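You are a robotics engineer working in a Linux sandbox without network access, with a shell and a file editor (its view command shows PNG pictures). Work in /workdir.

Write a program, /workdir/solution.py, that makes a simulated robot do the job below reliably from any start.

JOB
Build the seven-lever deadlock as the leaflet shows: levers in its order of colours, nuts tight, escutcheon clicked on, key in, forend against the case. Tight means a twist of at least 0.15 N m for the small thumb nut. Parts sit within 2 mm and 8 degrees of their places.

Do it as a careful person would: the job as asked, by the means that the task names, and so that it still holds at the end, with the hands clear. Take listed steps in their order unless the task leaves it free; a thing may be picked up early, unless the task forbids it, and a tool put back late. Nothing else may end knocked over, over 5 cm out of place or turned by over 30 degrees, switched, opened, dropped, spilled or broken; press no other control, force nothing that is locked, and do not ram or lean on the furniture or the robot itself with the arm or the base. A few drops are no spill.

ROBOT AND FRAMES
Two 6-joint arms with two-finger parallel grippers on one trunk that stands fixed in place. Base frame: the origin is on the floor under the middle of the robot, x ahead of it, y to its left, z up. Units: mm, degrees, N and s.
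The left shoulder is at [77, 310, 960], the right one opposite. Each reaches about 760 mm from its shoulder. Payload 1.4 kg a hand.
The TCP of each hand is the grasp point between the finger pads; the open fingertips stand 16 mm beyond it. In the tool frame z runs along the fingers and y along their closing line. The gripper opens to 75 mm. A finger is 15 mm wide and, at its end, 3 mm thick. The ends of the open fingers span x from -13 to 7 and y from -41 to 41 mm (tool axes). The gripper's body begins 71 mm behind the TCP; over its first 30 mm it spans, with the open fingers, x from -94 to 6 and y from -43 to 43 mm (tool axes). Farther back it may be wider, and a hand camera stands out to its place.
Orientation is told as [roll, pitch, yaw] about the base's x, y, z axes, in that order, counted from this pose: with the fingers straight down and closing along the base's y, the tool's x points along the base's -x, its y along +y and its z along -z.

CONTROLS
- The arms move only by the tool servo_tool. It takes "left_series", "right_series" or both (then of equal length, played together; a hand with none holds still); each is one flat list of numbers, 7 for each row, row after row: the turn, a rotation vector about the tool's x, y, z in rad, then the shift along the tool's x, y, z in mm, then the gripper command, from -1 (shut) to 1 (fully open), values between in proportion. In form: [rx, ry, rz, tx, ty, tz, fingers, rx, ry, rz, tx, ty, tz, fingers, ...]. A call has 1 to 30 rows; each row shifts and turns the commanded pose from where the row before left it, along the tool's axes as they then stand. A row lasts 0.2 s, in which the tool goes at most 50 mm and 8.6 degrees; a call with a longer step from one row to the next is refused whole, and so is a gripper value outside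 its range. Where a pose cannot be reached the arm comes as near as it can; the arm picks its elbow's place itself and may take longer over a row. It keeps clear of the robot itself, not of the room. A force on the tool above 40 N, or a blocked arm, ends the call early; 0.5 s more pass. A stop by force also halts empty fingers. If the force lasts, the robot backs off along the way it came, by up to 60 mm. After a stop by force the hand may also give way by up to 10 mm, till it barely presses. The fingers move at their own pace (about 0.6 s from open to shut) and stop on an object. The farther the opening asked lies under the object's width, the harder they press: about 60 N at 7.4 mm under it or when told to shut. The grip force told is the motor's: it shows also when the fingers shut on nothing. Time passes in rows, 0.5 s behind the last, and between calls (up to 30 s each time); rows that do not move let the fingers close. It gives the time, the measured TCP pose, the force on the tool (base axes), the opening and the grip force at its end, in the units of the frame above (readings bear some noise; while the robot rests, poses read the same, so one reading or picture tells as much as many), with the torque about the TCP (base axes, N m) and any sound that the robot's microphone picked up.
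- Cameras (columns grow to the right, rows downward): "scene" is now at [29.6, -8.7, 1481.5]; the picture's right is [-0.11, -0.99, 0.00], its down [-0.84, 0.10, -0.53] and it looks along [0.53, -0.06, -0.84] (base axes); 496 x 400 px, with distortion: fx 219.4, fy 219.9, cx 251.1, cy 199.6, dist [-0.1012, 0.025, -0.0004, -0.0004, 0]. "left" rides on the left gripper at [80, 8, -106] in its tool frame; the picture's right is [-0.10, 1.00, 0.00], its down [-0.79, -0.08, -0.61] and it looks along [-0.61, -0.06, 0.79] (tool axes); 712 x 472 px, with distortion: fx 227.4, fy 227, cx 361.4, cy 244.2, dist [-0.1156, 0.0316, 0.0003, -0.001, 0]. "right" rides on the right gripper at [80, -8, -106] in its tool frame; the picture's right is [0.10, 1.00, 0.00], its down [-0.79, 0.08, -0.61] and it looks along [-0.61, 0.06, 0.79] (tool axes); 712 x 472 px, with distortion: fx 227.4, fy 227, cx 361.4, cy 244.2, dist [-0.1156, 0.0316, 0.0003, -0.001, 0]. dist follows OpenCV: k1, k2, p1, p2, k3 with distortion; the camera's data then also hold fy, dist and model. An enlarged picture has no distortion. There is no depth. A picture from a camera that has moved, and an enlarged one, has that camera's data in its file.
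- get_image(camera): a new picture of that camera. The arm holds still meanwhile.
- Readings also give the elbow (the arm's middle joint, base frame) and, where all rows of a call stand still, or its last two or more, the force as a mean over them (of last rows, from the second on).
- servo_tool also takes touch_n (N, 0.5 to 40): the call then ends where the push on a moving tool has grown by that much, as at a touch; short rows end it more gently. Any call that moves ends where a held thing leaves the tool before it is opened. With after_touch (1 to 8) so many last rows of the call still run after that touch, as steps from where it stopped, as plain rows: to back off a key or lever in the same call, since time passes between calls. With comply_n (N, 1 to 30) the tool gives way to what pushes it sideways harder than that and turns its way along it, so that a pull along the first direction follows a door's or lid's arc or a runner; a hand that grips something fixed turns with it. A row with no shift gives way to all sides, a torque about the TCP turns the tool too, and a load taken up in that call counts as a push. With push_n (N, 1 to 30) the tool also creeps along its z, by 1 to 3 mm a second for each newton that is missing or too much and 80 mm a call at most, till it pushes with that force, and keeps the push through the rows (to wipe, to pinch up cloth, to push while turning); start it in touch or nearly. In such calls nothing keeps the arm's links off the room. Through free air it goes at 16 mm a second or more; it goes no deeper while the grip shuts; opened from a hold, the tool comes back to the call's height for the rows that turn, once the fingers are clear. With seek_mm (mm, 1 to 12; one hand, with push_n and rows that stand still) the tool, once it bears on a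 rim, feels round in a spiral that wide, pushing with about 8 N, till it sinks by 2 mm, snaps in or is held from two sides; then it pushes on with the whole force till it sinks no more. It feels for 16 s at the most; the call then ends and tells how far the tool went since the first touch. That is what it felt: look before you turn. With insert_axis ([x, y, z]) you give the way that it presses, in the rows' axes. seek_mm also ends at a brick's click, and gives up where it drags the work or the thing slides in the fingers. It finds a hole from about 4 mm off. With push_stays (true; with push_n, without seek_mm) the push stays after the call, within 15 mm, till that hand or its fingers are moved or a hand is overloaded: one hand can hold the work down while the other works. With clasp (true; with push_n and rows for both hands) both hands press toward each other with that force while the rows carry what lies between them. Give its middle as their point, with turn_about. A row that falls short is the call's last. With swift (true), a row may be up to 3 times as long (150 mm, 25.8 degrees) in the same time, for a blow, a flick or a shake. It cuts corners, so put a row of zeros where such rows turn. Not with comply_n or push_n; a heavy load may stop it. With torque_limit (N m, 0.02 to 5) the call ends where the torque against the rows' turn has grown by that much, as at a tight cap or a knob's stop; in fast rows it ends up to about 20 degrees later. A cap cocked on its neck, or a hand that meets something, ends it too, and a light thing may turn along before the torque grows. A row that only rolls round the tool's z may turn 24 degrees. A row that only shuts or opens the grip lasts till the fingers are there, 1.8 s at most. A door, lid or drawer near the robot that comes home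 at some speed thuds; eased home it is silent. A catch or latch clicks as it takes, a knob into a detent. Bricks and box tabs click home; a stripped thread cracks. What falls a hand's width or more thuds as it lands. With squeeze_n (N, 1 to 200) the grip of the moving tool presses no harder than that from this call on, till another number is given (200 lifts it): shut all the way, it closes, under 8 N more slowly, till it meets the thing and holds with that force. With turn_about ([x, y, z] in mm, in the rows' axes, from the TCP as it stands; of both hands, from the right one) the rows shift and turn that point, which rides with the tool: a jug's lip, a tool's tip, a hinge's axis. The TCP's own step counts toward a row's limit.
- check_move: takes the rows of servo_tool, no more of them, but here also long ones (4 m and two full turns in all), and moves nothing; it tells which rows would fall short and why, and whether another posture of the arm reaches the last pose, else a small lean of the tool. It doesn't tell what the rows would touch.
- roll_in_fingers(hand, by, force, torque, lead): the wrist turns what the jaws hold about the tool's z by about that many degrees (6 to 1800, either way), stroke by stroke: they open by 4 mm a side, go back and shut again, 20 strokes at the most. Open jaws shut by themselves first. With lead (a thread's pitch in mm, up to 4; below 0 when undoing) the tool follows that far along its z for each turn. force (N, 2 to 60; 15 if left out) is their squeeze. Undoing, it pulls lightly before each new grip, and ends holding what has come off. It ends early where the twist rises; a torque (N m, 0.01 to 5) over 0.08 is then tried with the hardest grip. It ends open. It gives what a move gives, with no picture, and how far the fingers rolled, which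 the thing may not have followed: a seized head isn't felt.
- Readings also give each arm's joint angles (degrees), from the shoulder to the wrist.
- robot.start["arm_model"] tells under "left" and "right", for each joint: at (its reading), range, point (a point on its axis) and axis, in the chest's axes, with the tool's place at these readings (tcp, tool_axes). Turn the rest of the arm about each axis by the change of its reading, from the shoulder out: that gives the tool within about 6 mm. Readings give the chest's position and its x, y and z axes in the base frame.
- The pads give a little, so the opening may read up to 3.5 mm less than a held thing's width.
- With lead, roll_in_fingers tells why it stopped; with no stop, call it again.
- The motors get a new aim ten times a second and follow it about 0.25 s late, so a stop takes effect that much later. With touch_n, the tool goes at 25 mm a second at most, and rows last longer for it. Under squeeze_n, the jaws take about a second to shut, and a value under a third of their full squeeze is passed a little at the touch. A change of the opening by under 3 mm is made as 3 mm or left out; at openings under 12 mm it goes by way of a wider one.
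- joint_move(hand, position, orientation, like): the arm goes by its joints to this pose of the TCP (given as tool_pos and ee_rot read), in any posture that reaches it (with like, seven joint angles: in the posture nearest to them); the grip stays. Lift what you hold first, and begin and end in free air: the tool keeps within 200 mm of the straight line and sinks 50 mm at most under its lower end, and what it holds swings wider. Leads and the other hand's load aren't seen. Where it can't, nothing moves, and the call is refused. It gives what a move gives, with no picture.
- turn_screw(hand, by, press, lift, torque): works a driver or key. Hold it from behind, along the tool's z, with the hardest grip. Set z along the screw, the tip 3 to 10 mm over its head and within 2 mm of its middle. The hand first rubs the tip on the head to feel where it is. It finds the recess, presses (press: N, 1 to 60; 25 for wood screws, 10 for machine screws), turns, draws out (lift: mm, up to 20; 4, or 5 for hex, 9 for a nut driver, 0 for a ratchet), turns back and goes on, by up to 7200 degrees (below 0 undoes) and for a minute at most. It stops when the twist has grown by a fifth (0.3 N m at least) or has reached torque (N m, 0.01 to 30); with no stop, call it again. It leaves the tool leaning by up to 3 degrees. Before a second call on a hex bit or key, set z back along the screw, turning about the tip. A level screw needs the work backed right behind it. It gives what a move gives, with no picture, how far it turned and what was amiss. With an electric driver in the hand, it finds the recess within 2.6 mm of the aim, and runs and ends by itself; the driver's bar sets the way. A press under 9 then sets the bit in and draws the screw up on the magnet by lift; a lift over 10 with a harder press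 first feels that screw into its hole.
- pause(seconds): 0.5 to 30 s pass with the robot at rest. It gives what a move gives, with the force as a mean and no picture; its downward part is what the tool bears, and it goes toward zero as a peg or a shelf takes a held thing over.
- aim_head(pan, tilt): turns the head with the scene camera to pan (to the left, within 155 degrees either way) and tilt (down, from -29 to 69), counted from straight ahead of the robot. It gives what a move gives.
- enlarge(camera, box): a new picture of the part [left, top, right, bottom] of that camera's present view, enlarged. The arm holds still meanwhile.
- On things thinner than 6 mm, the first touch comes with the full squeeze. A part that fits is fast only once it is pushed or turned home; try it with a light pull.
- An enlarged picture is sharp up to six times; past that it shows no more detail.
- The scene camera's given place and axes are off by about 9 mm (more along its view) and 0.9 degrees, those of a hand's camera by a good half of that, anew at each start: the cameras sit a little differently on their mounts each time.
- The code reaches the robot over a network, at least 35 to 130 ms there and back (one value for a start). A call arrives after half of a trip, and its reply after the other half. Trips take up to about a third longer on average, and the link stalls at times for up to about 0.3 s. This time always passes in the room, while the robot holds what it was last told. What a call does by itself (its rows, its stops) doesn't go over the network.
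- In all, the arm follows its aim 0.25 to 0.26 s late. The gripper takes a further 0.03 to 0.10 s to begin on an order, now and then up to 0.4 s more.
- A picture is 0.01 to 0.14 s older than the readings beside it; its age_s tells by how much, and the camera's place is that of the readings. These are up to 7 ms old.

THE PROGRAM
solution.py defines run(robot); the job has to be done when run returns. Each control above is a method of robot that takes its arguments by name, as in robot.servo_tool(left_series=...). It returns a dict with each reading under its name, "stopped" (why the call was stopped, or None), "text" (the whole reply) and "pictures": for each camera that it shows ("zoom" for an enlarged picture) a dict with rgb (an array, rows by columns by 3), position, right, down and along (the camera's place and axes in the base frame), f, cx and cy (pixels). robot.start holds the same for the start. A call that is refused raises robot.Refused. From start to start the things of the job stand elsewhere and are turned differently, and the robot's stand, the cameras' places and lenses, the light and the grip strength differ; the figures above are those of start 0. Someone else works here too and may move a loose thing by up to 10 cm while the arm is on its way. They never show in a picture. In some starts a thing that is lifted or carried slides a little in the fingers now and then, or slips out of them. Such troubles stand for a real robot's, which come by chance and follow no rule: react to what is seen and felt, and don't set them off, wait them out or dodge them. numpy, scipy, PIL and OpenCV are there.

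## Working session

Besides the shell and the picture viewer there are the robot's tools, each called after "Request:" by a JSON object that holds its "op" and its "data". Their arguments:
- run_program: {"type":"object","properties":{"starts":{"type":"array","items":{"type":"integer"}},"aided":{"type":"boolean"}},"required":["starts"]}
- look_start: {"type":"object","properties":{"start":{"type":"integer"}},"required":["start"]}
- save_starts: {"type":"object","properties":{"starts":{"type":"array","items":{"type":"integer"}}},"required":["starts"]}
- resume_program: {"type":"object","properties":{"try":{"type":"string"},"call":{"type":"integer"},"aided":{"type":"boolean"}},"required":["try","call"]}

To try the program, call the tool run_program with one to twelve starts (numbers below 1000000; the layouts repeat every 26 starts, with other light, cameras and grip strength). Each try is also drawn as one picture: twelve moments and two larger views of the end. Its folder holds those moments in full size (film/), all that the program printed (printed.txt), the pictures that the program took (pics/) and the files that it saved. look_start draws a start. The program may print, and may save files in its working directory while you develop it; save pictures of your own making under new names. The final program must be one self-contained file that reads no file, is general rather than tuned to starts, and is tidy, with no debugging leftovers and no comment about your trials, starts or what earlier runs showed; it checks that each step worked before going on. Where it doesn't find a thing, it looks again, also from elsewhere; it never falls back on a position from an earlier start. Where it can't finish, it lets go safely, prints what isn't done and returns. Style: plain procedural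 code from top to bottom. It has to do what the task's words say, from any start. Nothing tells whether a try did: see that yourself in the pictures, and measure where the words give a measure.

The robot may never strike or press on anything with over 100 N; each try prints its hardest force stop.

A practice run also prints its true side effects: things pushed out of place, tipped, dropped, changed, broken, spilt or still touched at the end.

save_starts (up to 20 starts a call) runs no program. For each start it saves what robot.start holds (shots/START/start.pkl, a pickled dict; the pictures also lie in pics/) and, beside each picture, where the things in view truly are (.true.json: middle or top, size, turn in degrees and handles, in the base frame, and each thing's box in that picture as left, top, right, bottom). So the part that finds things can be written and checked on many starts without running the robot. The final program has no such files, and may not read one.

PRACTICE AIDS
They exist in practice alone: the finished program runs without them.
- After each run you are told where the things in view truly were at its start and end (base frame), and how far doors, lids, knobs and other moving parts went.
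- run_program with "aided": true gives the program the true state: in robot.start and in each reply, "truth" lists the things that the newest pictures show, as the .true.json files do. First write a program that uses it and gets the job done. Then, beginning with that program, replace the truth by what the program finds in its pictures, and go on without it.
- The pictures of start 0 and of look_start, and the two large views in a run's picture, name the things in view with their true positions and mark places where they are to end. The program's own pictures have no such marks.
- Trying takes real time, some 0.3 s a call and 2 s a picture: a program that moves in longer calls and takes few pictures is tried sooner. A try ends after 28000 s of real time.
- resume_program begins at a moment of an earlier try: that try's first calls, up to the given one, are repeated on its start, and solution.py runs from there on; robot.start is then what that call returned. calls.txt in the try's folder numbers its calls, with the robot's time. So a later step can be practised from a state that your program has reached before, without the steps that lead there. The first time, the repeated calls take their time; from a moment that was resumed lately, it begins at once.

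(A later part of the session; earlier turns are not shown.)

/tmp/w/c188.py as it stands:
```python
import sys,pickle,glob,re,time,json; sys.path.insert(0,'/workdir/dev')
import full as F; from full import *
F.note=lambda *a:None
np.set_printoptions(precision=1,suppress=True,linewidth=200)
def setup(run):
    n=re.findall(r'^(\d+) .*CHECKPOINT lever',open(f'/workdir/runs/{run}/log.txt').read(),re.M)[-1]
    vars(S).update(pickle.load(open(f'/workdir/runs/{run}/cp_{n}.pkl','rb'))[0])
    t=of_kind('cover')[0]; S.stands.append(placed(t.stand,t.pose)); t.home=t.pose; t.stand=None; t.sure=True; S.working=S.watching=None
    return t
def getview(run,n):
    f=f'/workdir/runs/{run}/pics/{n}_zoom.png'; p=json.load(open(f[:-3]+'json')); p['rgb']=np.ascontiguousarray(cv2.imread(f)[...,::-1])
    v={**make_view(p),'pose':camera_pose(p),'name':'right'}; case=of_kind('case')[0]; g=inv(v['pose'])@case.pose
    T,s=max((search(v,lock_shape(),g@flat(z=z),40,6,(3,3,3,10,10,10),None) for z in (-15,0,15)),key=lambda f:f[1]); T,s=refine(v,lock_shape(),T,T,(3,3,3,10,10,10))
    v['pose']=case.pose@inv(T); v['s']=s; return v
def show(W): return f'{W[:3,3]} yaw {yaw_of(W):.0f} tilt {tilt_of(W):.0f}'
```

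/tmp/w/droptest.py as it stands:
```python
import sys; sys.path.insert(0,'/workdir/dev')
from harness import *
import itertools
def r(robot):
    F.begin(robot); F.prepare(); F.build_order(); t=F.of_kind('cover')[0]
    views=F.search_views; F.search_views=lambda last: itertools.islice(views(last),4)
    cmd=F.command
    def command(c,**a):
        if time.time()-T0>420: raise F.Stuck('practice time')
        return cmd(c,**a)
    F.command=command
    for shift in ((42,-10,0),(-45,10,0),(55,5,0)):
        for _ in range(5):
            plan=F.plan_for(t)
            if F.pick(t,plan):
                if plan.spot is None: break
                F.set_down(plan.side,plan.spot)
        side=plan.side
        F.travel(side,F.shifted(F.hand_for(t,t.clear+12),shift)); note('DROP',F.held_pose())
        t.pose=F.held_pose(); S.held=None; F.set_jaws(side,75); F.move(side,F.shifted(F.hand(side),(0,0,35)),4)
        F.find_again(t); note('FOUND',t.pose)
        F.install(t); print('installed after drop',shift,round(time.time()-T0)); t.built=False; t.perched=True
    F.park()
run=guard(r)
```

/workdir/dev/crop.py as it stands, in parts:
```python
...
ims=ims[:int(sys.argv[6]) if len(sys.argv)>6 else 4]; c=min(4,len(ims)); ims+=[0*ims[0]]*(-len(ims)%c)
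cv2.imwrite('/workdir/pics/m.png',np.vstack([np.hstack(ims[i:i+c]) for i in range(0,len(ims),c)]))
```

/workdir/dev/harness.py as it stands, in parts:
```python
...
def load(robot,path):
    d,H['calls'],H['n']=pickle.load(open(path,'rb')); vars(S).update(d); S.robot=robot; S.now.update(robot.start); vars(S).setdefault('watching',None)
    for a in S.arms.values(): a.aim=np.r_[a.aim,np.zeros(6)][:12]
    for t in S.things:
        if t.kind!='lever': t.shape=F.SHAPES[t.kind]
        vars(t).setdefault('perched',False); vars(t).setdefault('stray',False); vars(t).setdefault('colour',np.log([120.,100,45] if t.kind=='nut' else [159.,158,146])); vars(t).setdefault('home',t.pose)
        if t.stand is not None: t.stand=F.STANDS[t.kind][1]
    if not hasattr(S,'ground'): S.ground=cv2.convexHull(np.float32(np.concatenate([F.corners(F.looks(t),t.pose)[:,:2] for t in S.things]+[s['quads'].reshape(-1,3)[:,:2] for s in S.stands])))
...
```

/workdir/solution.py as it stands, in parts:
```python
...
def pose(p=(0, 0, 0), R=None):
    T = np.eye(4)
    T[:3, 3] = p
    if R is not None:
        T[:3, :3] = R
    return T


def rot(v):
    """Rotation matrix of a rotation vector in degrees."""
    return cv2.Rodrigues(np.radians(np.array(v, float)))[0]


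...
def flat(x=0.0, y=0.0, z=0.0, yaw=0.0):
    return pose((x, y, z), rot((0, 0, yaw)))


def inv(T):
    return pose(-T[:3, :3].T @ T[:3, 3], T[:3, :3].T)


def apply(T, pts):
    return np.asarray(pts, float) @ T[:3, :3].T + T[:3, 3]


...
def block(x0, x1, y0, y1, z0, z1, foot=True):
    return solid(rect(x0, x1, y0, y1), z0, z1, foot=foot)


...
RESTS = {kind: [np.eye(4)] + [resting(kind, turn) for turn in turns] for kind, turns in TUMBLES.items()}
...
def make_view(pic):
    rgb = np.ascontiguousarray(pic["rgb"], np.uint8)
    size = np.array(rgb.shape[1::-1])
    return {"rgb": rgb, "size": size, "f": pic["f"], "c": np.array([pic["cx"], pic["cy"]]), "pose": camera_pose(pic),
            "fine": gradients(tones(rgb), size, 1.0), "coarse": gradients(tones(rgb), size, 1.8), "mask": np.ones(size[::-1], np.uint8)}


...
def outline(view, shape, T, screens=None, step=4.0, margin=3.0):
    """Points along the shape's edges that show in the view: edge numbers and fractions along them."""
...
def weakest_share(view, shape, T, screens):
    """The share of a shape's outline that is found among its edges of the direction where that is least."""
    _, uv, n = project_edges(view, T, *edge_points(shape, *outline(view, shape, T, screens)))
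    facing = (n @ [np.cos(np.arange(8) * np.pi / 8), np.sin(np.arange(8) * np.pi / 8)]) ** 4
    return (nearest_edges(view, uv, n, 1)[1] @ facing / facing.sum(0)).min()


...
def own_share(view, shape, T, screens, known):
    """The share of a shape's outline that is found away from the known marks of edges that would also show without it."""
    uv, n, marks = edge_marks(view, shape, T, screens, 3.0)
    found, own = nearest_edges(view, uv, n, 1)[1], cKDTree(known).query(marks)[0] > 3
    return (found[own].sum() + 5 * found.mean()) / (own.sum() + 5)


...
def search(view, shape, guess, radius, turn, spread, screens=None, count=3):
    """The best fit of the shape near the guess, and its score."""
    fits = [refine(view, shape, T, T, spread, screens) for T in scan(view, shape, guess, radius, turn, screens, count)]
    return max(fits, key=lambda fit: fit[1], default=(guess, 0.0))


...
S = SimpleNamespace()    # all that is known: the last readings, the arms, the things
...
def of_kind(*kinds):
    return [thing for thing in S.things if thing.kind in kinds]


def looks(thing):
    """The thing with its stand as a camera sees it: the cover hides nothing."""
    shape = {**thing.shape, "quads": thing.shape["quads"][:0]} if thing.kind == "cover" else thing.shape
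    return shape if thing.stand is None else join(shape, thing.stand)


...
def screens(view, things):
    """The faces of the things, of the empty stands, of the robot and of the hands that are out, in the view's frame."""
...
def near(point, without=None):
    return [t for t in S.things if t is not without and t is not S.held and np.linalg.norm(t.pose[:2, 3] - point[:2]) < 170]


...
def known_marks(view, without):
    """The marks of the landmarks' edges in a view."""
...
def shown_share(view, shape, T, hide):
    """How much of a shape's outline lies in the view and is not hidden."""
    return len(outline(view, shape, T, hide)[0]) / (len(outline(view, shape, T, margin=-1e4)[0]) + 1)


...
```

Request:
{"op": "run_program", "data": {"starts": [188,191,178,187], "aided": true}}

```text
start 188: the program ran to its end; ended at 319 s after 120 calls; force stops 0; side effects: none; picture: runs/089_start188/film.png
truly, at the start (base frame, mm): deadlock slide middle [378.0, -59.0, 751.0], turned 177.0 degrees; key guide middle [411.0, -152.0, 751.0], turned 67.0 degrees; deadlock lever middle [444.0, 153.0, 759.0], turned 178.0 degrees; deadlock lever middle [567.0, 252.0, 759.0], turned 179.0 degrees; deadlock lever middle [453.0, 269.0, 759.0], turned 177.0 degrees; deadlock lever middle [571.0, 136.0, 759.0], turned -176.0 degrees; deadlock lever middle [439.0, 96.0, 759.0], turned 173.0 degrees; deadlock lever middle [448.0, 211.0, 759.0], turned 177.0 degrees; deadlock lever middle [569.0, 194.0, 759.0], turned -176.0 degrees; deadlock cover middle [594.0, -179.0, 760.0], turned -104.0 degrees; deadlock key middle [664.0, -290.0, 781.0], turned -76.0 degrees; deadlock forend middle [639.0, -383.0, 763.0], turned -80.0 degrees; small thumb nut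 middle [436.0, -203.0, 745.0], turned 151.0 degrees; small thumb nut middle [491.0, -416.0, 745.0], turned -94.0 degrees; keyhole escutcheon middle [487.0, -193.0, 746.0], turned -112.0 degrees; cover rest middle [594.0, -179.0, 749.0], turned -104.0 degrees
truly, at the end (base frame, mm): deadlock slide middle [378.0, -59.0, 751.0], turned 177.0 degrees; key guide middle [411.0, -152.0, 751.0], turned 67.0 degrees; deadlock lever middle [444.0, 153.0, 759.0], turned 178.0 degrees; deadlock lever middle [567.0, 252.0, 759.0], turned 179.0 degrees; deadlock lever middle [453.0, 269.0, 759.0], turned 177.0 degrees; deadlock lever middle [571.0, 136.0, 759.0], turned -176.0 degrees; deadlock lever middle [439.0, 96.0, 759.0], turned 173.0 degrees; deadlock lever middle [448.0, 211.0, 759.0], turned 177.0 degrees; deadlock lever middle [569.0, 194.0, 759.0], turned -176.0 degrees; deadlock cover middle [623.0, -52.0, 742.0], turned -92.0 degrees; deadlock key middle [664.0, -290.0, 781.0], turned -76.0 degrees; deadlock forend middle [639.0, -383.0, 763.0], turned -80.0 degrees; small thumb nut middle [436.0, -203.0, 745.0], turned 151.0 degrees; small thumb nut middle [491.0, -416.0, 745.0], turned -94.0 degrees; keyhole escutcheon middle [487.0, -193.0, 746.0], turned -112.0 degrees; cover rest middle [594.0, -179.0, 749.0], turned -104.0 degrees
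dev/full.py", line 1547, in look_closely
    return look(side, corners(thing.shape, T, 30))
  File "/workdir/dev/harness.py", line 40, in g
    flush(1); v=f(*a,**k); H['n']+=1; v['n']=H['n']; PEND.append(v); s=v['name']
                ~^^^^^^^^
  File "/workdir/dev/full.py", line 835, in look
    return {**make_view(enlarge(name, uv.min(0), uv.max(0))), "pose": eye(name), "name": name}
                        ~~~~~~~^^^^^^^^^^^^^^^^^^^^^^^^^^^^
  File "/workdir/dev/full.py", line 823, in enlarge
    return command("enlarge", camera=name, box=[int(v) for v in (*(mid - half), *(mid + half))])["pictures"]["zoom"]
           ~~~~~~~^^^^^^^^^^^^^^^^^^^^^^^^^^^^^^^^^^^^^^^^^^^^^^^^^^^^^^^^^^^^^^^^^^^^^^^^^^^^^^
  File "solution.py", line 9, in command
    if time.time()-T0>420: raise F.Stuck('practice time')
                           ^^^^^^^^^^^^^^^^^^^^^^^^^^^^^^
full.Stuck: practice time

start 191: the program ran to its end; ended at 440 s after 197 calls; force stops 0; side effects: lev cover is still touched; picture: runs/089_start191/film.png
truly, at the start (base frame, mm): deadlock slide middle [319.0, -170.0, 751.0], turned -66.0 degrees; key guide middle [523.0, -289.0, 751.0], turned -171.0 degrees; deadlock lever middle [366.0, 157.0, 759.0], turned -153.0 degrees; deadlock lever middle [519.0, 290.0, 759.0], turned 174.0 degrees; deadlock lever middle [318.0, 263.0, 759.0], turned -154.0 degrees; deadlock lever middle [514.0, 174.0, 759.0], turned 179.0 degrees; deadlock lever middle [390.0, 104.0, 759.0], turned -158.0 degrees; deadlock lever middle [342.0, 210.0, 759.0], turned -154.0 degrees; deadlock lever middle [517.0, 232.0, 759.0], turned 179.0 degrees; deadlock cover middle [437.0, -159.0, 760.0], turned -103.0 degrees; deadlock key middle [567.0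, -145.0, 781.0], turned -116.0 degrees; deadlock forend middle [528.0, -374.0, 763.0], turned -70.0 degrees; small thumb nut middle [300.0, -310.0, 745.0], turned -30.0 degrees; small thumb nut middle [413.0, -416.0, 745.0], turned 143.0 degrees; keyhole escutcheon middle [601.0, -262.0, 746.0], turned 58.0 degrees; long lever rest middle [354.0, 183.0, 749.0], turned -65.0 degrees
truly, at the end (base frame, mm): deadlock slide middle [319.0, -170.0, 751.0], turned -66.0 degrees; key guide middle [523.0, -289.0, 751.0], turned -171.0 degrees; deadlock lever middle [366.0, 157.0, 759.0], turned -153.0 degrees; deadlock lever middle [519.0, 290.0, 759.0], turned 174.0 degrees; deadlock lever middle [318.0, 263.0, 759.0], turned -154.0 degrees; deadlock lever middle [514.0, 174.0, 759.0], turned 179.0 degrees; deadlock lever middle [390.0, 104.0, 759.0], turned -158.0 degrees; deadlock lever middle [342.0, 210.0, 759.0], turned -154.0 degrees; deadlock lever middle [517.0, 232.0, 759.0], turned 179.0 degrees; deadlock cover middle [485.0, -5.0, 793.0], turned -90.0 degrees; deadlock key middle [567.0, -145.0, 781.0], turned -116.0 degrees; deadlock forend middle [528.0, -374.0, 763.0], turned -70.0 degrees; small thumb nut middle [300.0, -310.0, 745.0], turned -30.0 degrees; small thumb nut middle [413.0, -416.0, 745.0], turned 143.0 degrees; keyhole escutcheon middle [601.0, -262.0, 746.0], turned 58.0 degrees; key stand middle [564.0, -144.0, 754.0], turned -116.0 degrees
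installed after drop (42, -10, 0) 293
installed after drop (-45, 10, 0) 387
avel
    go_over(side, T, margin)
    ~~~~~~~^^^^^^^^^^^^^^^^^
  File "/workdir/dev/full.py", line 1012, in go_over
    if glide(side, way_over(side, hand(side), T, margin)):
       ~~~~~^^^^^^^^^^^^^^^^^^^^^^^^^^^^^^^^^^^^^^^^^^^^^
  File "/workdir/dev/harness.py", line 79, in glide
    arm=S.arms[side]; q0=F.joints(side); a0=arm.aim.copy(); r=_glide(side,goals,free,extra); q1=F.joints(side)
                                                              ~~~~~~^^^^^^^^^^^^^^^^^^^^^^^
  File "/workdir/dev/full.py", line 752, in glide
    done = send(side, aims)
  File "/workdir/dev/full.py", line 730, in send
    reply = command("servo_tool", **{side + "_series": np.ravel(rows[k:k + 30]).tolist()}, **options)
  File "solution.py", line 9, in command
    if time.time()-T0>420: raise F.Stuck('practice time')
                           ^^^^^^^^^^^^^^^^^^^^^^^^^^^^^^
full.Stuck: practice time

start 178: the program ran to its end; ended at 334 s after 107 calls; force stops 0; side effects: lev cover is still touched; picture: runs/089_start178/film.png
truly, at the start (base frame, mm): deadlock slide middle [484.0, -106.0, 751.0], turned -137.0 degrees; key guide middle [284.0, -146.0, 751.0], turned -156.0 degrees; deadlock lever middle [235.0, 71.0, 759.0], turned -166.0 degrees; deadlock lever middle [415.0, 200.0, 759.0], turned 167.0 degrees; deadlock lever middle [211.0, 185.0, 759.0], turned -167.0 degrees; deadlock lever middle [395.0, 86.0, 759.0], turned 172.0 degrees; deadlock lever middle [247.0, 14.0, 759.0], turned -171.0 degrees; deadlock lever middle [223.0, 128.0, 759.0], turned -167.0 degrees; deadlock lever middle [405.0, 143.0, 759.0], turned 172.0 degrees; deadlock cover middle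 [253.0, -237.0, 760.0], turned -125.0 degrees; deadlock key middle [510.0, -285.0, 781.0], turned -80.0 degrees; deadlock forend middle [475.0, -414.0, 763.0], turned -95.0 degrees; small thumb nut middle [419.0, -264.0, 745.0], turned -110.0 degrees; small thumb nut middle [379.0, -452.0, 745.0], turned -155.0 degrees; keyhole escutcheon middle [439.0, -341.0, 746.0], turned 125.0 degrees; cover rest middle [253.0, -237.0, 749.0], turned -125.0 degrees
truly, at the end (base frame, mm): deadlock slide middle [485.0, -108.0, 751.0], turned -138.0 degrees; key guide middle [284.0, -146.0, 751.0], turned -156.0 degrees; deadlock lever middle [235.0, 71.0, 759.0], turned -166.0 degrees; deadlock lever middle [415.0, 200.0, 759.0], turned 167.0 degrees; deadlock lever middle [211.0, 185.0, 759.0], turned -167.0 degrees; deadlock lever middle [395.0, 86.0, 759.0], turned 172.0 degrees; deadlock lever middle [247.0, 14.0, 759.0], turned -171.0 degrees; deadlock lever middle [223.0, 128.0, 759.0], turned -167.0 degrees; deadlock lever middle [405.0, 143.0, 759.0], turned 172.0 degrees; deadlock cover middle [456.0, -45.0, 748.0], turned -94.0 degrees; deadlock key middle [510.0, -285.0, 781.0], turned -80.0 degrees; deadlock forend middle [475.0, -414.0, 763.0], turned -95.0 degrees; small thumb nut middle [419.0, -264.0, 745.0], turned -110.0 degrees; small thumb nut middle [379.0, -452.0, 745.0], turned -155.0 degrees; keyhole escutcheon middle [439.0, -341.0, 746.0], turned 125.0 degrees; short lever rest middle [405.0, 143.0, 749.0], turned -100.0 degrees
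ck
    glide(side, line(side, shifted(hand(side), (0, 0, 3)), shifted(hand(side), aside + (0, 0, 3)), 2), free=False)
    ~~~~~^^^^^^^^^^^^^^^^^^^^^^^^^^^^^^^^^^^^^^^^^^^^^^^^^^^^^^^^^^^^^^^^^^^^^^^^^^^^^^^^^^^^^^^^^^^^^^^^^^^^^^^^^
  File "/workdir/dev/harness.py", line 79, in glide
    arm=S.arms[side]; q0=F.joints(side); a0=arm.aim.copy(); r=_glide(side,goals,free,extra); q1=F.joints(side)
                                                              ~~~~~~^^^^^^^^^^^^^^^^^^^^^^^
  File "/workdir/dev/full.py", line 752, in glide
    done = send(side, aims)
  File "/workdir/dev/full.py", line 730, in send
    reply = command("servo_tool", **{side + "_series": np.ravel(rows[k:k + 30]).tolist()}, **options)
  File "solution.py", line 9, in command
    if time.time()-T0>420: raise F.Stuck('practice time')
                           ^^^^^^^^^^^^^^^^^^^^^^^^^^^^^^
full.Stuck: practice time

start 187: the program ran to its end; ended at 448 s after 167 calls; force stops 0; side effects: lev cover is still touched; picture: runs/089_start187/film.png
truly, at the start (base frame, mm): deadlock slide middle [385.0, -352.0, 751.0], turned 12.0 degrees; key guide middle [311.0, 86.0, 751.0], turned 134.0 degrees; deadlock lever middle [318.0, 354.0, 759.0], turned 166.0 degrees; deadlock lever middle [500.0, 363.0, 759.0], turned 175.0 degrees; deadlock lever middle [350.0, 466.0, 759.0], turned 165.0 degrees; deadlock lever middle [496.0, 247.0, 759.0], turned 180.0 degrees; deadlock lever middle [301.0, 299.0, 759.0], turned 161.0 degrees; deadlock lever middle [334.0, 410.0, 759.0], turned 165.0 degrees; deadlock lever middle [498.0, 305.0, 759.0], turned 180.0 degrees; deadlock cover middle [343.0, -68.0, 760.0], turned -67.0 degrees; deadlock key middle [529.0, -42.0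, 781.0], turned -58.0 degrees; deadlock forend middle [668.0, -199.0, 763.0], turned -80.0 degrees; small thumb nut middle [228.0, -173.0, 745.0], turned 20.0 degrees; small thumb nut middle [522.0, -254.0, 745.0], turned -120.0 degrees; keyhole escutcheon middle [401.0, -196.0, 746.0], turned -95.0 degrees; cover rest middle [343.0, -68.0, 749.0], turned -67.0 degrees
truly, at the end (base frame, mm): deadlock slide middle [385.0, -352.0, 751.0], turned 12.0 degrees; key guide middle [311.0, 86.0, 751.0], turned 134.0 degrees; deadlock lever middle [318.0, 354.0, 759.0], turned 166.0 degrees; deadlock lever middle [500.0, 363.0, 759.0], turned 175.0 degrees; deadlock lever middle [350.0, 466.0, 759.0], turned 165.0 degrees; deadlock lever middle [496.0, 247.0, 759.0], turned 180.0 degrees; deadlock lever middle [301.0, 299.0, 759.0], turned 161.0 degrees; deadlock lever middle [334.0, 410.0, 759.0], turned 165.0 degrees; deadlock lever middle [498.0, 305.0, 759.0], turned 180.0 degrees; deadlock cover middle [504.0, -168.0, 752.0], turned -152.0 degrees; deadlock key middle [529.0, -42.0, 781.0], turned -58.0 degrees; deadlock forend middle [668.0, -199.0, 763.0], turned -80.0 degrees; small thumb nut middle [228.0, -173.0, 745.0], turned 20.0 degrees; small thumb nut middle [522.0, -254.0, 745.0], turned -120.0 degrees; keyhole escutcheon middle [401.0, -196.0, 746.0], turned -95.0 degrees; key stand middle [526.0, -43.0, 754.0], turned -58.0 degrees
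installed after drop (42, -10, 0) 308
rkdir/dev/full.py", line 1989, in set_down
    glide(side, line(side, shifted(T, (0, 0, start)), shifted(T, (0, 0, end)), 2), free=False)
    ~~~~~^^^^^^^^^^^^^^^^^^^^^^^^^^^^^^^^^^^^^^^^^^^^^^^^^^^^^^^^^^^^^^^^^^^^^^^^^^^^^^^^^^^^^
  File "/workdir/dev/harness.py", line 79, in glide
    arm=S.arms[side]; q0=F.joints(side); a0=arm.aim.copy(); r=_glide(side,goals,free,extra); q1=F.joints(side)
                                                              ~~~~~~^^^^^^^^^^^^^^^^^^^^^^^
  File "/workdir/dev/full.py", line 752, in glide
    done = send(side, aims)
  File "/workdir/dev/full.py", line 730, in send
    reply = command("servo_tool", **{side + "_series": np.ravel(rows[k:k + 30]).tolist()}, **options)
  File "solution.py", line 9, in command
    if time.time()-T0>420: raise F.Stuck('practice time')
                           ^^^^^^^^^^^^^^^^^^^^^^^^^^^^^^
full.Stuck: practice time
```

```bash
cd /workdir; cp solution.py /tmp/w/droptest.py; cp dev/final_088.py solution.py; for s in 188 191 178 187; do echo == $s; sed -n '/DROP/,$p' runs/089_start$s/log.txt | grep -v "^  \|Traceback" | cut -c1-150 | grep -v "lock \|peck\|CHECKPOINT" | head -70; done
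```

```text
== 188
61 111s v19 DROP [582.2 -69.0 816.0|-0.1 -0.3 -90.3]
70 127s v20 bearings 0.71 [-0.8 -0.0 -0.4|-0.1 0.3 0.2]
70 127s v20 lying cover ()
70 127s v20 lying cover ()
88 157s v21 lying cover ((0.48 3.08 [484.8 -44.4 792.6|-0.7 0.2 -90.7]) (0.48 3.05 [484.4 -44.4 793.0|-1.5 0.2 -90.9]) (0.48 3.04 [484.4 -44.5 792.9|-
90 175s v22 bearings 0.68 [-2.9 2.0 -0.6|0.2 -0.0 0.4]
90 175s v22 confirm cover [484.8 -44.4 792.6|-0.7 0.2 -90.7] ((0.41 2.25 [507.3 -41.3 786.7|-44.8 -39.4 85.5]) (0.40 2.22 [507.5 -41.5 785.6|-44.8 -39
90 175s v22 lying cover ((0.52 3.38 [484.7 -44.4 792.6|-1.0 0.3 -90.7]) (0.50 3.23 [485.1 -44.3 791.9|-1.7 -0.2 -91.1]) (0.50 3.21 [484.6 -44.4 792.6|
93 216s v23 bearings 0.71 [-2.1 -3.0 -3.9|0.0 -0.1 -0.6]
93 216s v23 confirm cover [431.3 111.0 767.9|5.4 -4.7 -94.6] ((0.60 4.07 [443.8 114.0 761.0|116.1 -128.5 -6.9]) (0.60 4.00 [444.0 113.9 760.4|117.1 -1
93 216s v23 found again cover [443.8 114.0 763.0|116.1 -128.5 -6.9] True
93 216s v23 FOUND [443.8 114.0 763.0|116.1 -128.5 -6.9]
93 216s v23 plan cover right [7.5 0.0 -11.0|0.0 -51.0 0.0] 9.14 inf 75 [509.5 -301.9 788.1|-66.6 -51.1 -88.3]
96 235s v24 bearings 0.70 [-0.5 1.8 1.4|0.2 0.1 -0.2]
96 235s v24 locate cover (0.29) [7.4 2.6 0.2|1.7 3.0 6.1]
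97 235s v25 bearings 0.67 [-0.0 -0.0 0.1|0.2 0.1 -0.2]
97 235s v25 locate cover (0.35) [-18.9 2.2 -0.8|2.6 1.1 1.4]
100 248s v26 bearings 0.67 [-3.9 -2.5 -1.7|0.0 0.0 -0.5]
100 248s v26 lying cover ((0.50 3.11 [445.2 113.3 756.1|-0.1 2.5 -95.3]) (0.49 3.03 [445.2 113.3 756.1|0.0 2.4 -95.3]) (0.49 2.79 [445.3 113.2 755.2|0
103 260s v27 bearings 0.57 [-2.9 -3.4 -1.2|0.1 -0.0 -0.3]
103 260s v27 confirm cover [445.2 113.3 756.1|-0.1 2.5 -95.3] ((0.43 2.14 [446.9 114.9 759.4|-128.5 -118.4 -8.2]) (0.43 2.10 [446.9 114.9 759.3|-128.5
103 260s v27 lying cover ((0.50 3.11 [445.2 113.3 756.1|-0.1 2.5 -95.3]) (0.49 3.03 [445.2 113.3 756.1|0.0 2.4 -95.3]) (0.49 2.79 [445.3 113.2 755.2|0
119 282s v28 lying cover ((0.53 3.22 [441.5 111.8 758.5|120.7 -130.5 -4.8]) (0.52 3.07 [441.8 111.8 758.1|121.0 -130.5 -4.8]) (0.51 3.02 [441.7 111.9 
119 282s v28 lying cover ((0.64 5.00 [479.1 -44.3 788.3|16.4 15.3 89.2]) (0.61 4.60 [478.0 -44.3 787.1|19.2 18.0 88.8]) (0.60 4.46 [477.0 -44.3 786.4|
full.Stuck: practice time
== 191
62 131s v19 DROP [531.6 -17.9 815.3|-0.1 -0.2 -90.1]
70 144s v20 bearings 0.61 [0.4 -0.0 1.0|0.2 -0.2 -0.0]
70 144s v20 lying cover ()
70 144s v20 lying cover ()
88 175s v21 lying cover ((0.61 5.07 [593.8 -38.0 748.0|-83.0 159.3 -0.2]) (0.61 5.07 [594.4 -38.0 747.1|-83.0 159.5 -0.2]) (0.61 5.07 [594.4 -38.0 747
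90 192s v22 bearings 0.56 [-0.6 1.1 -0.9|0.2 0.1 0.2]
90 192s v22 confirm cover [593.8 -38.0 748.0|-83.0 159.3 -0.2] ((0.49 3.70 [596.0 -37.0 745.1|-84.4 158.9 -0.0]) (0.49 3.70 [596.0 -37.0 745.1|-84.4 1
90 192s v22 found again cover [596.0 -37.0 744.0|84.4 -159.0 -0.0] False
90 192s v22 FOUND [596.0 -37.0 744.0|84.4 -159.0 -0.0]
90 192s v22 plan cover right [29.7 1.0 -12.7|3.2 -30.9 11.7] 8.14 inf 70 [330.9 -1.7 793.1|-35.3 -74.0 -62.7]
92 201s v23 locate cover (0.42) [-1.0 -0.9 0.6|-0.0 -0.0 -0.2]
97 214s v23 at grip [-0.2 -0.2 0.6|0.0 -0.1 -0.0]
98 216s v23 gripped 57.00 58
104 232s v23 set down cover [2.3 2.5 -1.8|-0.5 0.6 0.1]
105 233s v23 let go -27.96 0.78 12
111 249s v24 bearings 0.59 [-1.5 -1.4 0.0|0.1 -0.1 0.6]
111 249s v24 lying cover ((0.52 4.14 [352.0 -40.7 741.3|0.1 0.1 -64.4]) (0.52 4.14 [352.0 -40.7 741.3|0.1 0.1 -64.4]) (0.43 2.95 [351.8 -40.6 745.4|-1
114 259s v25 bearings 0.69 [-1.7 -0.0 -0.6|0.5 0.3 -0.1]
114 259s v25 confirm cover [352.0 -40.7 741.3|0.1 0.1 -64.4] ((0.56 4.51 [351.1 -42.2 740.9|0.4 0.5 -64.2]) (0.56 4.50 [351.1 -42.2 740.9|0.4 0.5 -64.
114 259s v25 found again cover [351.1 -42.2 740.0|0.0 0.0 -64.2] False
114 259s v25 plan cover right [3.7 -0.0 17.1|-176.1 0.0 37.4] 1.12 0.00 75 None
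117 270s v26 locate cover (0.52) [-0.9 -0.7 0.4|0.0 0.1 0.1]
120 275s v26 at grip [0.4 1.2 0.3|-0.3 -0.1 0.2]
121 277s v26 gripped 57.00 58
123 279s v27 in hand cover 0.54 [-0.3 -0.2 -0.8|-0.5 0.5 -0.3]
125 282s v28 in hand cover 0.46 [0.0 0.0 0.1|-0.0 0.1 0.0]
127 286s v29 in hand cover 0.45 [-0.1 -0.1 -0.1|0.1 -0.0 -0.1]
129 290s v30 in hand cover 0.48 [0.0 0.0 0.0|0.1 0.0 -0.0]
130 293s v30 sink 0 11.87 3.38 0.18 (-0.10 0.40 -0.50)
131 294s v30 sink 0 3.38 0.03 0.80 (1.10 0.10 3.10)
131 294s v30 before release 0 (0.03 0.80)
132 295s v30 let go -19.74 0.51 12
136 300s v31 seated cover 0.46 0.46 [-1.0 0.1 -1.2|0.2 0.7 -0.6]
138 302s v32 bearings 0.49 [-0.7 1.8 1.8|0.1 -0.1 0.1]
138 302s v32 bearings 0.72 [-2.4 1.6 0.6|0.1 -0.2 0.5]
138 302s v32 locate cover (0.51) [-1.9 1.5 -1.0|-0.2 1.1 -0.0]
141 310s v32 at grip [0.1 0.8 0.5|-0.1 -0.1 -0.0]
142 312s v32 gripped 57.00 58
142 312s v32 way out [20.  0.  0.]
145 316s v33 in hand cover 0.44 [2.3 -0.9 2.4|-0.3 0.7 -0.3]
146 320s v33 DROP [442.9 2.7 819.4|-0.1 -0.0 -90.0]
150 325s v34 bearings 0.60 [0.7 -0.7 -0.8|0.1 0.0 -0.2]
150 325s v34 lying cover ((0.49 3.42 [400.5 17.6 749.6|9.5 8.2 -103.3]) (0.49 3.42 [400.4 17.8 749.3|9.7 8.5 -103.3]) (0.49 3.41 [400.4 17.7 749.5|9.8
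152 332s v35 bearings 0.61 [-0.7 -0.6 -0.5|0.0 -0.0 0.7]
152 332s v35 confirm cover [400.5 17.6 749.6|9.5 8.2 -103.3] ((0.61 5.08 [402.1 19.4 747.7|11.9 7.6 -103.4]) (0.60 5.06 [402.0 19.4 747.9|11.6 7.5 -10
152 332s v35 found again cover [402.1 19.4 749.7|11.9 7.6 -103.4] True
152 332s v35 FOUND [402.1 19.4 749.7|11.9 7.6 -103.4]
152 332s v35 plan cover right [3.7 -0.0 15.2|-176.1 0.0 37.4] 1.37 0.71 75 None
154 345s v36 bearings 0.68 [0.4 0.0 -0.3|0.1 -0.2 0.5]
154 345s v36 locate cover (0.54) [2.4 -0.6 1.0|-1.1 -1.3 -0.1]
154 345s v36 plan cover left [-3.7 0.0 15.2|0.0 156.0 0.0] 1.14 0.92 75 None
157 358s v37 bearings 0.64 [5.9 4.1 2.0|0.2 -0.1 2.1]
157 358s v37 locate cover (0.59) [-2.1 1.4 -3.6|-1.3 2.0 1.0]
157 358s v37 plan cover left [-3.7 0.0 17.3|0.0 156.0 0.0] 7.32 0.25 75 None
159 361s v38 bearings 0.65 [4.7 3.6 2.7|0.3 0.0 2.0]
159 361s v38 locate cover (0.61) [0.3 0.1 -1.6|0.1 0.1 -0.0]
162 368s v38 at grip [-0.4 0.7 -0.4|-0.1 -0.1 0.2]
163 370s v38 gripped 57.00 58
165 372s v39 in hand cover 0.63 [0.5 -0.2 0.7|-0.0 -0.0 0.1]
167 376s v40 in hand cover 0.57 [-0.0 -0.1 0.0|-0.0 0.1 -0.0]
169 380s v41 in hand cover 0.55 [-0.1 0.0 0.1|0.1 0.1 0.1]
171 383s v42 in hand cover 0.54 [-0.0 0.1 -0.0|0.1 0.2 0.1]
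172 386s v42 sink 0 11.16 2.95 0.56 (-0.60 -0.40 0.10)
173 388s v42 sink 0 2.95 -0.04 0.46 (-2.40 1.10 2.70)
173 388s v42 before release 0 (-0.04 0.46)
174 389s v42 let go -19.40 0.49 12
178 393s v43 seated cover 0.65 0.65 [0.4 0.1 -0.6|0.7 0.1 0.5]
180 395s v44 bearings 0.53 [-2.7 1.5 4.7|0.1 0.9 0.5]
180 395s v44 locate cover (0.67) [2.3 0.2 -0.7|0.2 1.4 1.2]
183 403s v44 at grip [0.3 -0.3 0.0|-0.1 -0.1 0.0]
== 178
63 124s v19 DROP [430.8 -66.4 814.9|0.2 0.1 -90.5]
67 132s v20 bearings 0.69 [1.2 -0.7 0.7|-0.4 1.1 -0.4]
67 132s v20 lying cover ()
67 132s v20 lying cover ()
83 158s v21 lying cover ((0.56 3.25 [456.6 -44.6 744.9|-0.0 -0.1 -94.4]) (0.56 3.22 [457.9 -44.7 746.0|-5.7 5.4 -94.8]) (0.56 3.21 [457.4 -44.6 745.6|
85 173s v22 bearings 0.61 [0.3 1.1 2.1|0.4 0.0 -0.3]
85 173s v22 confirm cover [456.6 -44.6 744.9|-0.0 -0.1 -94.4] ()
85 173s v22 lying cover ((0.65 4.13 [456.7 -44.5 750.9|-9.3 10.3 -93.9]) (0.55 3.71 [334.3 -40.7 788.2|26.0 25.6 86.9]) (0.57 3.58 [454.5 -44.3 750.7|
87 207s v23 bearings 0.62 [-0.5 0.2 0.1|0.4 0.5 -0.1]
87 207s v23 confirm cover [456.7 -44.5 750.9|-9.3 10.3 -93.9] ()
89 229s v24 bearings 0.56 [-1.5 -2.2 0.2|-0.1 0.4 -0.4]
89 229s v24 confirm cover [334.3 -40.7 788.2|26.0 25.6 86.9] ()
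92 255s v25 bearings 0.72 [-0.8 2.0 -1.4|-0.0 0.1 0.1]
92 255s v25 lying cover ((0.56 3.92 [457.9 -44.2 748.8|-6.7 8.5 -94.2]) (0.55 3.89 [457.9 -44.2 748.7|-6.6 8.7 -94.1]) (0.55 3.88 [457.8 -44.2 748.8|-
92 255s v25 lying cover ((0.56 3.97 [457.8 -44.2 748.8|-6.6 8.7 -94.1]) (0.56 3.96 [457.9 -44.2 748.7|-7.1 8.5 -94.2]) (0.56 3.92 [457.8 -44.2 748.8|-
95 282s v26 bearings 0.66 [1.3 0.6 -0.3|0.1 -0.5 0.3]
95 282s v26 confirm cover [441.8 -49.1 788.5|12.4 10.0 85.8] ((0.65 5.21 [460.2 -44.9 748.0|-9.3 8.1 -94.0]) (0.65 5.19 [460.2 -44.8 747.6|-9.2 8.9 -9
95 282s v26 found again cover [460.2 -44.9 746.8|-9.3 8.1 -94.0] True
95 282s v26 FOUND [460.2 -44.9 746.8|-9.3 8.1 -94.0]
95 282s v26 plan cover right [26.7 -19.3 15.0|-111.6 111.6 27.8] 32.94 inf 58.60 [330.0 -330.0 740.0|0.0 0.0 180.0]
98 304s v27 locate cover (0.48) [0.8 0.3 -0.2|-1.7 0.9 -0.3]
98 304s v27 plan cover left [-30.7 -18.9 15.1|-113.4 113.4 25.1] 33.29 inf 50.60 [510.0 90.0 740.0|-0.0 -0.0 -120.0]
101 318s v28 locate cover (0.40) [1.1 -1.1 -3.1|-0.1 0.2 -0.4]
106 333s v28 at grip [-0.1 -0.0 0.9|0.2 -0.1 0.0]
107 334s v28 gripped 37.80 38.60
107 334s v28 way out [6.9 4.  0. ]
full.Stuck: practice time
== 187
64 128s v19 DROP [472.3 99.6 814.7|-0.6 -0.1 -88.3]
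69 140s v20 bearings 0.61 [0.5 1.8 1.2|-0.3 0.6 0.2]
69 140s v20 lying cover ((0.43 2.99 [532.3 71.4 742.5|115.7 -137.2 -0.3]) (0.43 2.96 [532.3 71.4 742.5|115.9 -137.3 -0.2]) (0.43 2.96 [532.3 71.4 742.
69 140s v20 lying cover ((0.43 2.99 [532.3 71.4 742.5|115.7 -137.2 -0.3]) (0.43 2.96 [532.3 71.4 742.5|115.9 -137.3 -0.2]) (0.43 2.96 [532.3 71.4 742.
71 168s v21 bearings 0.77 [3.4 1.6 0.8|0.1 0.6 -0.1]
71 168s v21 confirm cover [532.3 71.4 742.5|115.7 -137.2 -0.3] ((0.50 3.71 [532.1 72.0 742.5|115.8 -137.6 -0.0]) (0.50 3.71 [532.1 72.0 742.6|115.6 -1
71 168s v21 found again cover [532.1 72.0 744.0|115.9 -137.7 -0.0] False
71 168s v21 FOUND [532.1 72.0 744.0|115.9 -137.7 -0.0]
71 168s v21 plan cover left [-30.4 0.0 -12.4|-54.1 0.0 -171.7] 1.38 inf 75 [300.0 -240.0 744.0|109.6 -142.8 -0.0]
73 179s v22 locate cover (0.49) [-0.3 2.7 1.5|0.0 -0.1 -0.0]
77 188s v22 at grip [1.0 0.1 -0.2|-0.1 -0.2 -0.4]
78 190s v22 gripped 57.20 58
84 209s v22 set down cover [-4.5 1.3 -6.0|-0.2 -0.6 -0.2]
85 210s v22 let go 0.00 0.28 12
88 216s v22 plan cover right [30.6 0.0 -12.3|-49.6 -0.0 173.0] 4.82 inf 75 [508.1 -150.0 787.8|107.1 0.0 144.7]
91 232s v23 locate cover (0.70) [-1.7 -4.4 -0.6|-0.0 -0.0 -0.2]
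95 240s v23 at grip [-0.8 2.1 0.0|-0.2 0.8 0.4]
96 243s v23 gripped 57.20 58
105 265s v23 set down cover [4.3 1.1 5.2|0.2 -1.0 0.7]
106 266s v23 let go -63.83 1.25 12
112 282s v24 lying cover ((0.48 3.46 [491.6 -144.9 741.1|-0.1 -0.2 178.6]) (0.48 3.46 [491.6 -144.9 741.1|-0.1 -0.2 178.6]))
112 282s v24 lying cover ((0.48 3.46 [491.6 -144.9 741.1|-0.1 -0.2 178.6]) (0.48 3.46 [491.6 -144.9 741.1|-0.1 -0.2 178.6]))
114 297s v25 confirm cover [491.6 -144.9 741.1|-0.1 -0.2 178.6] ((0.54 4.50 [489.8 -146.4 738.2|1.0 -0.6 178.5]) (0.49 3.90 [488.0 -146.8 740.7|0.2 -0
114 297s v25 found again cover [489.8 -146.4 740.0|0.0 0.0 178.5] False
114 297s v25 plan cover right [4.8 -0.0 16.7|-173.5 0.0 48.1] 2.45 0.00 75 None
116 301s v26 locate cover (0.59) [-1.9 -2.7 -2.7|0.1 -0.7 0.1]
119 306s v26 at grip [0.2 -0.3 0.4|0.1 -0.1 0.2]
120 308s v26 gripped 57.20 58
122 309s v27 in hand cover 0.51 [-0.0 -0.3 -0.7|-0.3 -1.0 -0.4]
124 316s v28 in hand cover 0.47 [-0.1 -0.1 -0.2|-0.2 0.0 0.0]
126 320s v29 in hand cover 0.50 [-0.0 0.1 0.1|0.1 0.1 -0.1]
128 324s v30 in hand cover 0.46 [0.0 -0.0 0.1|0.0 0.2 -0.0]
129 326s v30 sink 0 10.85 1.34 0.28 (-0.20 -0.70 -0.30)
130 328s v30 sink 0 1.34 -0.47 0.45 (-4.40 -3.00 2.00)
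130 328s v30 before release 0 (-0.47 0.45)
131 329s v30 let go -19.13 0.40 12
135 333s v31 seated cover 0.53 0.53 [-0.1 -0.0 0.1|0.1 0.0 0.0]
138 345s v32 bearings 0.63 [-0.2 -0.5 0.1|0.4 0.3 -0.1]
138 345s v32 locate cover (0.64) [-0.1 -0.2 -1.0|-0.5 -1.1 0.2]
141 352s v32 at grip [-0.3 0.4 -0.7|-0.2 -0.2 0.0]
142 354s v32 gripped 57.20 58
142 354s v32 way out [24.  0.  0.]
145 360s v33 in hand cover 0.60 [-0.2 0.0 0.1|0.5 1.0 -0.1]
146 362s v33 DROP [387.4 121.1 814.0|-0.3 0.4 -88.0]
151 374s v34 bearings 0.65 [-0.5 2.0 -0.7|-0.5 1.1 0.2]
151 374s v34 lying cover ((0.50 3.42 [358.5 117.3 744.6|8.8 -5.2 -84.8]) (0.50 3.42 [358.5 117.3 744.6|8.6 -5.0 -84.8]) (0.50 3.38 [358.5 117.4 744.5|
154 385s v35 bearings 0.63 [-0.0 1.2 -0.8|0.2 0.3 -0.1]
154 385s v35 confirm cover [358.5 117.3 744.6|8.8 -5.2 -84.8] ((0.67 5.83 [358.5 116.8 745.7|6.6 -5.7 -85.4]) (0.66 5.79 [358.5 116.8 745.9|7.0 -5.8 -
154 385s v35 found again cover [358.5 116.8 747.2|6.6 -5.7 -85.4] True
154 385s v35 FOUND [358.5 116.8 747.2|6.6 -5.7 -85.4]
154 385s v35 plan cover right [26.7 -18.9 17.2|-113.4 113.4 25.1] 34.58 inf 58.60 [510.0 -150.0 740.0|-0.0 -0.0 -165.0]
157 419s v36 bearings 0.68 [0.1 0.3 0.4|0.2 0.9 0.2]
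157 419s v36 locate cover (0.44) [0.4 -0.5 -0.2|1.9 0.9 0.3]
157 419s v36 plan cover right [26.7 -19.3 17.1|-111.6 111.6 27.8] 40.22 inf 58.60 [510.0 -150.0 740.0|-0.0 -0.0 -150.0]
159 424s v37 bearings 0.67 [0.2 0.4 0.6|0.3 0.9 0.3]
159 424s v37 locate cover (0.45) [-0.0 0.1 0.9|-0.0 0.1 0.0]
162 433s v37 at grip [-1.2 0.5 0.3|-0.1 -0.0 0.0]
163 435s v37 gripped 45.80 46.60
full.Stuck: practice time
```

```bash
cd /workdir; python3 - <<'E'
import cv2,numpy as np
ims=[]
for s,n in ((188,20),(188,21),(188,22),(178,20),(178,22),(178,23),(178,24),(191,20),(178,26)):
    im=cv2.imread(f'runs/089_start{s}/v/{n}.jpg')
    if im.shape[1]>1000: h,w=im.shape[:2]; im=im[:int(h*.55),int(w*.33):int(w*.7)]
    im=cv2.resize(im,(600,398),interpolation=cv2.INTER_AREA); cv2.putText(im,f'{s}/{n}',(4,390),0,.6,(0,255,255),2); ims.append(im)
cv2.imwrite('pics/m.png',np.vstack([np.hstack(ims[i:i+3]) for i in range(0,9,3)]))
E
cat > /tmp/w/c89.py <<'E'
exec(open('/tmp/w/c188.py').read())
def load89(s,run='089'):
    n=re.findall(r'^(\d+) .*CHECKPOINT lost',open(f'/workdir/runs/{run}_start{s}/log.txt').read(),re.M)[0]
    vars(S).update(pickle.load(open(f'/workdir/runs/{run}_start{s}/cp_{n}.pkl','rb'))[0]); S.working=S.watching=None
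    return of_kind('cover')[0]
def v89(s,n,run='089'):
    d=pickle.load(open(f'/workdir/runs/{run}_start{s}/v/{n}.pkl','rb'))
    rgb=cv2.imdecode(d['png'],1)
    return {**make_view({'rgb':rgb,'f':d['f'],'cx':d['c'][0],'cy':d['c'][1]}),'pose':d['pose'],'name':d['name']}
E
cat > /tmp/w/c89a.py <<'E'
exec(open('/tmp/w/c89.py').read())
s=int(sys.argv[1]); t=load89(s)
if s==188:
    off=of_kind('case')[0].pose[:3,3]-(535,-55,740); ns=(20,21,22,28)
    Ws=[flat(623+off[0],-52+off[1],740,-92+a)@r for r in RESTS['cover'] for a in (0,180)]
else: ns=(20,21,22,23,24,25); Ws=[pose((460.2,-44.9,746.8),rot((-9.3,8.1,-94.0)))]
for n in ns:
    v=v89(s,n); C=inv(v['pose']); sh=looks(t); km=known_marks(v,t); leaf=0.2 * apply(C @ of_kind('leaflet')[0].pose, block(-218, 218, -3, 305, -1, 0)["quads"])
    for W in Ws:
        hide=np.concatenate([screens(v,near(W[:3,3],t)),leaf])
        T,sc=search(v,sh,C@W,6,3,(3,3,3,5,5,5),hide)
        if sc: print(n,show(v['pose']@T),'score %.2f shown %.2f n %d weak %.2f own %.2f'%(sc,shown_share(v,sh,T,hide),len(outline(v,sh,T,hide)[0]),weakest_share(v,sh,T,hide),own_share(v,sh,T,hide,km)),flush=True)
E
export OMP_NUM_THREADS=1; python3 /tmp/w/c89a.py 188 > /tmp/w/a.txt 2>&1 & python3 /tmp/w/c89a.py 178 > /tmp/w/b.txt 2>&1; wait; cat /tmp/w/a.txt; echo; cat /tmp/w/b.txt; sed -n 624,645p solution.py
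```

```text
Traceback (most recent call last):
  File "/tmp/w/c89a.py", line 8, in <module>
    v=v89(s,n); C=inv(v['pose']); sh=looks(t); km=known_marks(v,t); leaf=0.2 * apply(C @ of_kind('leaflet')[0].pose, block(-218, 218, -3, 305, -1, 0)["quads"])
  File "<string>", line 9, in v89
  File "/workdir/dev/full.py", line 424, in make_view
    return {"rgb": rgb, "size": size, "f": pic["f"], "c": np.array([pic["cx"], pic["cy"]]), "pose": camera_pose(pic),
                                                                                                    ~~~~~~~~~~~^^^^^
  File "/workdir/dev/full.py", line 417, in camera_pose
    u, _, vt = np.linalg.svd(np.stack([pic["right"], pic["down"], pic["along"]], 1))
                                       ~~~^^^^^^^^^
KeyError: 'right'

Traceback (most recent call last):
  File "/tmp/w/c89a.py", line 8, in <module>
    v=v89(s,n); C=inv(v['pose']); sh=looks(t); km=known_marks(v,t); leaf=0.2 * apply(C @ of_kind('leaflet')[0].pose, block(-218, 218, -3, 305, -1, 0)["quads"])
  File "<string>", line 9, in v89
  File "/workdir/dev/full.py", line 424, in make_view
    return {"rgb": rgb, "size": size, "f": pic["f"], "c": np.array([pic["cx"], pic["cy"]]), "pose": camera_pose(pic),
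                                                                                                    ~~~~~~~~~~~^^^^^
  File "/workdir/dev/full.py", line 417, in camera_pose
    u, _, vt = np.linalg.svd(np.stack([pic["right"], pic["down"], pic["along"]], 1))
                                       ~~~^^^^^^^^^
KeyError: 'right'
        total = np.zeros(2 * r[::-1] + 1, np.float32)
        for k, u, v in pattern + (0, *pad):
            total += maps[k][v:v + 2 * r[1] + 1, u:u + 2 * r[0] + 1]
        for _ in range(count):
            _, top, _, (u, v) = cv2.minMaxLoc(total)
            found.append((top / max(len(pattern), 1), u, v, yaw))
            total[max(v - 3, 0):v + 4, max(u - 3, 0):u + 4] = -1e9
    best = []
    for _, u, v, yaw in sorted(found, reverse=True):
        if len(best) < count and all(max(abs(u - a), abs(v - b)) > 3 or abs(wrap(yaw - c)) > 2.5 * step for a, b, c in best):
            best.append((u, v, yaw))
    return [guess @ flat((u - r[0]) * cell, (v - r[1]) * cell, 0, yaw) for u, v, yaw in best]


def search(view, shape, guess, radius, turn, spread, screens=None, count=3):
    """The best fit of the shape near the guess, and its score."""
    fits = [refine(view, shape, T, T, spread, screens) for T in scan(view, shape, guess, radius, turn, screens, count)]
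    return max(fits, key=lambda fit: fit[1], default=(guess, 0.0))


# ---------------------------------------------------------------- working the robot
STIFFNESS = np.array([80.0, 80, 80, 10, 10, 10])    # N m for each radian that a joint is off its aim
```

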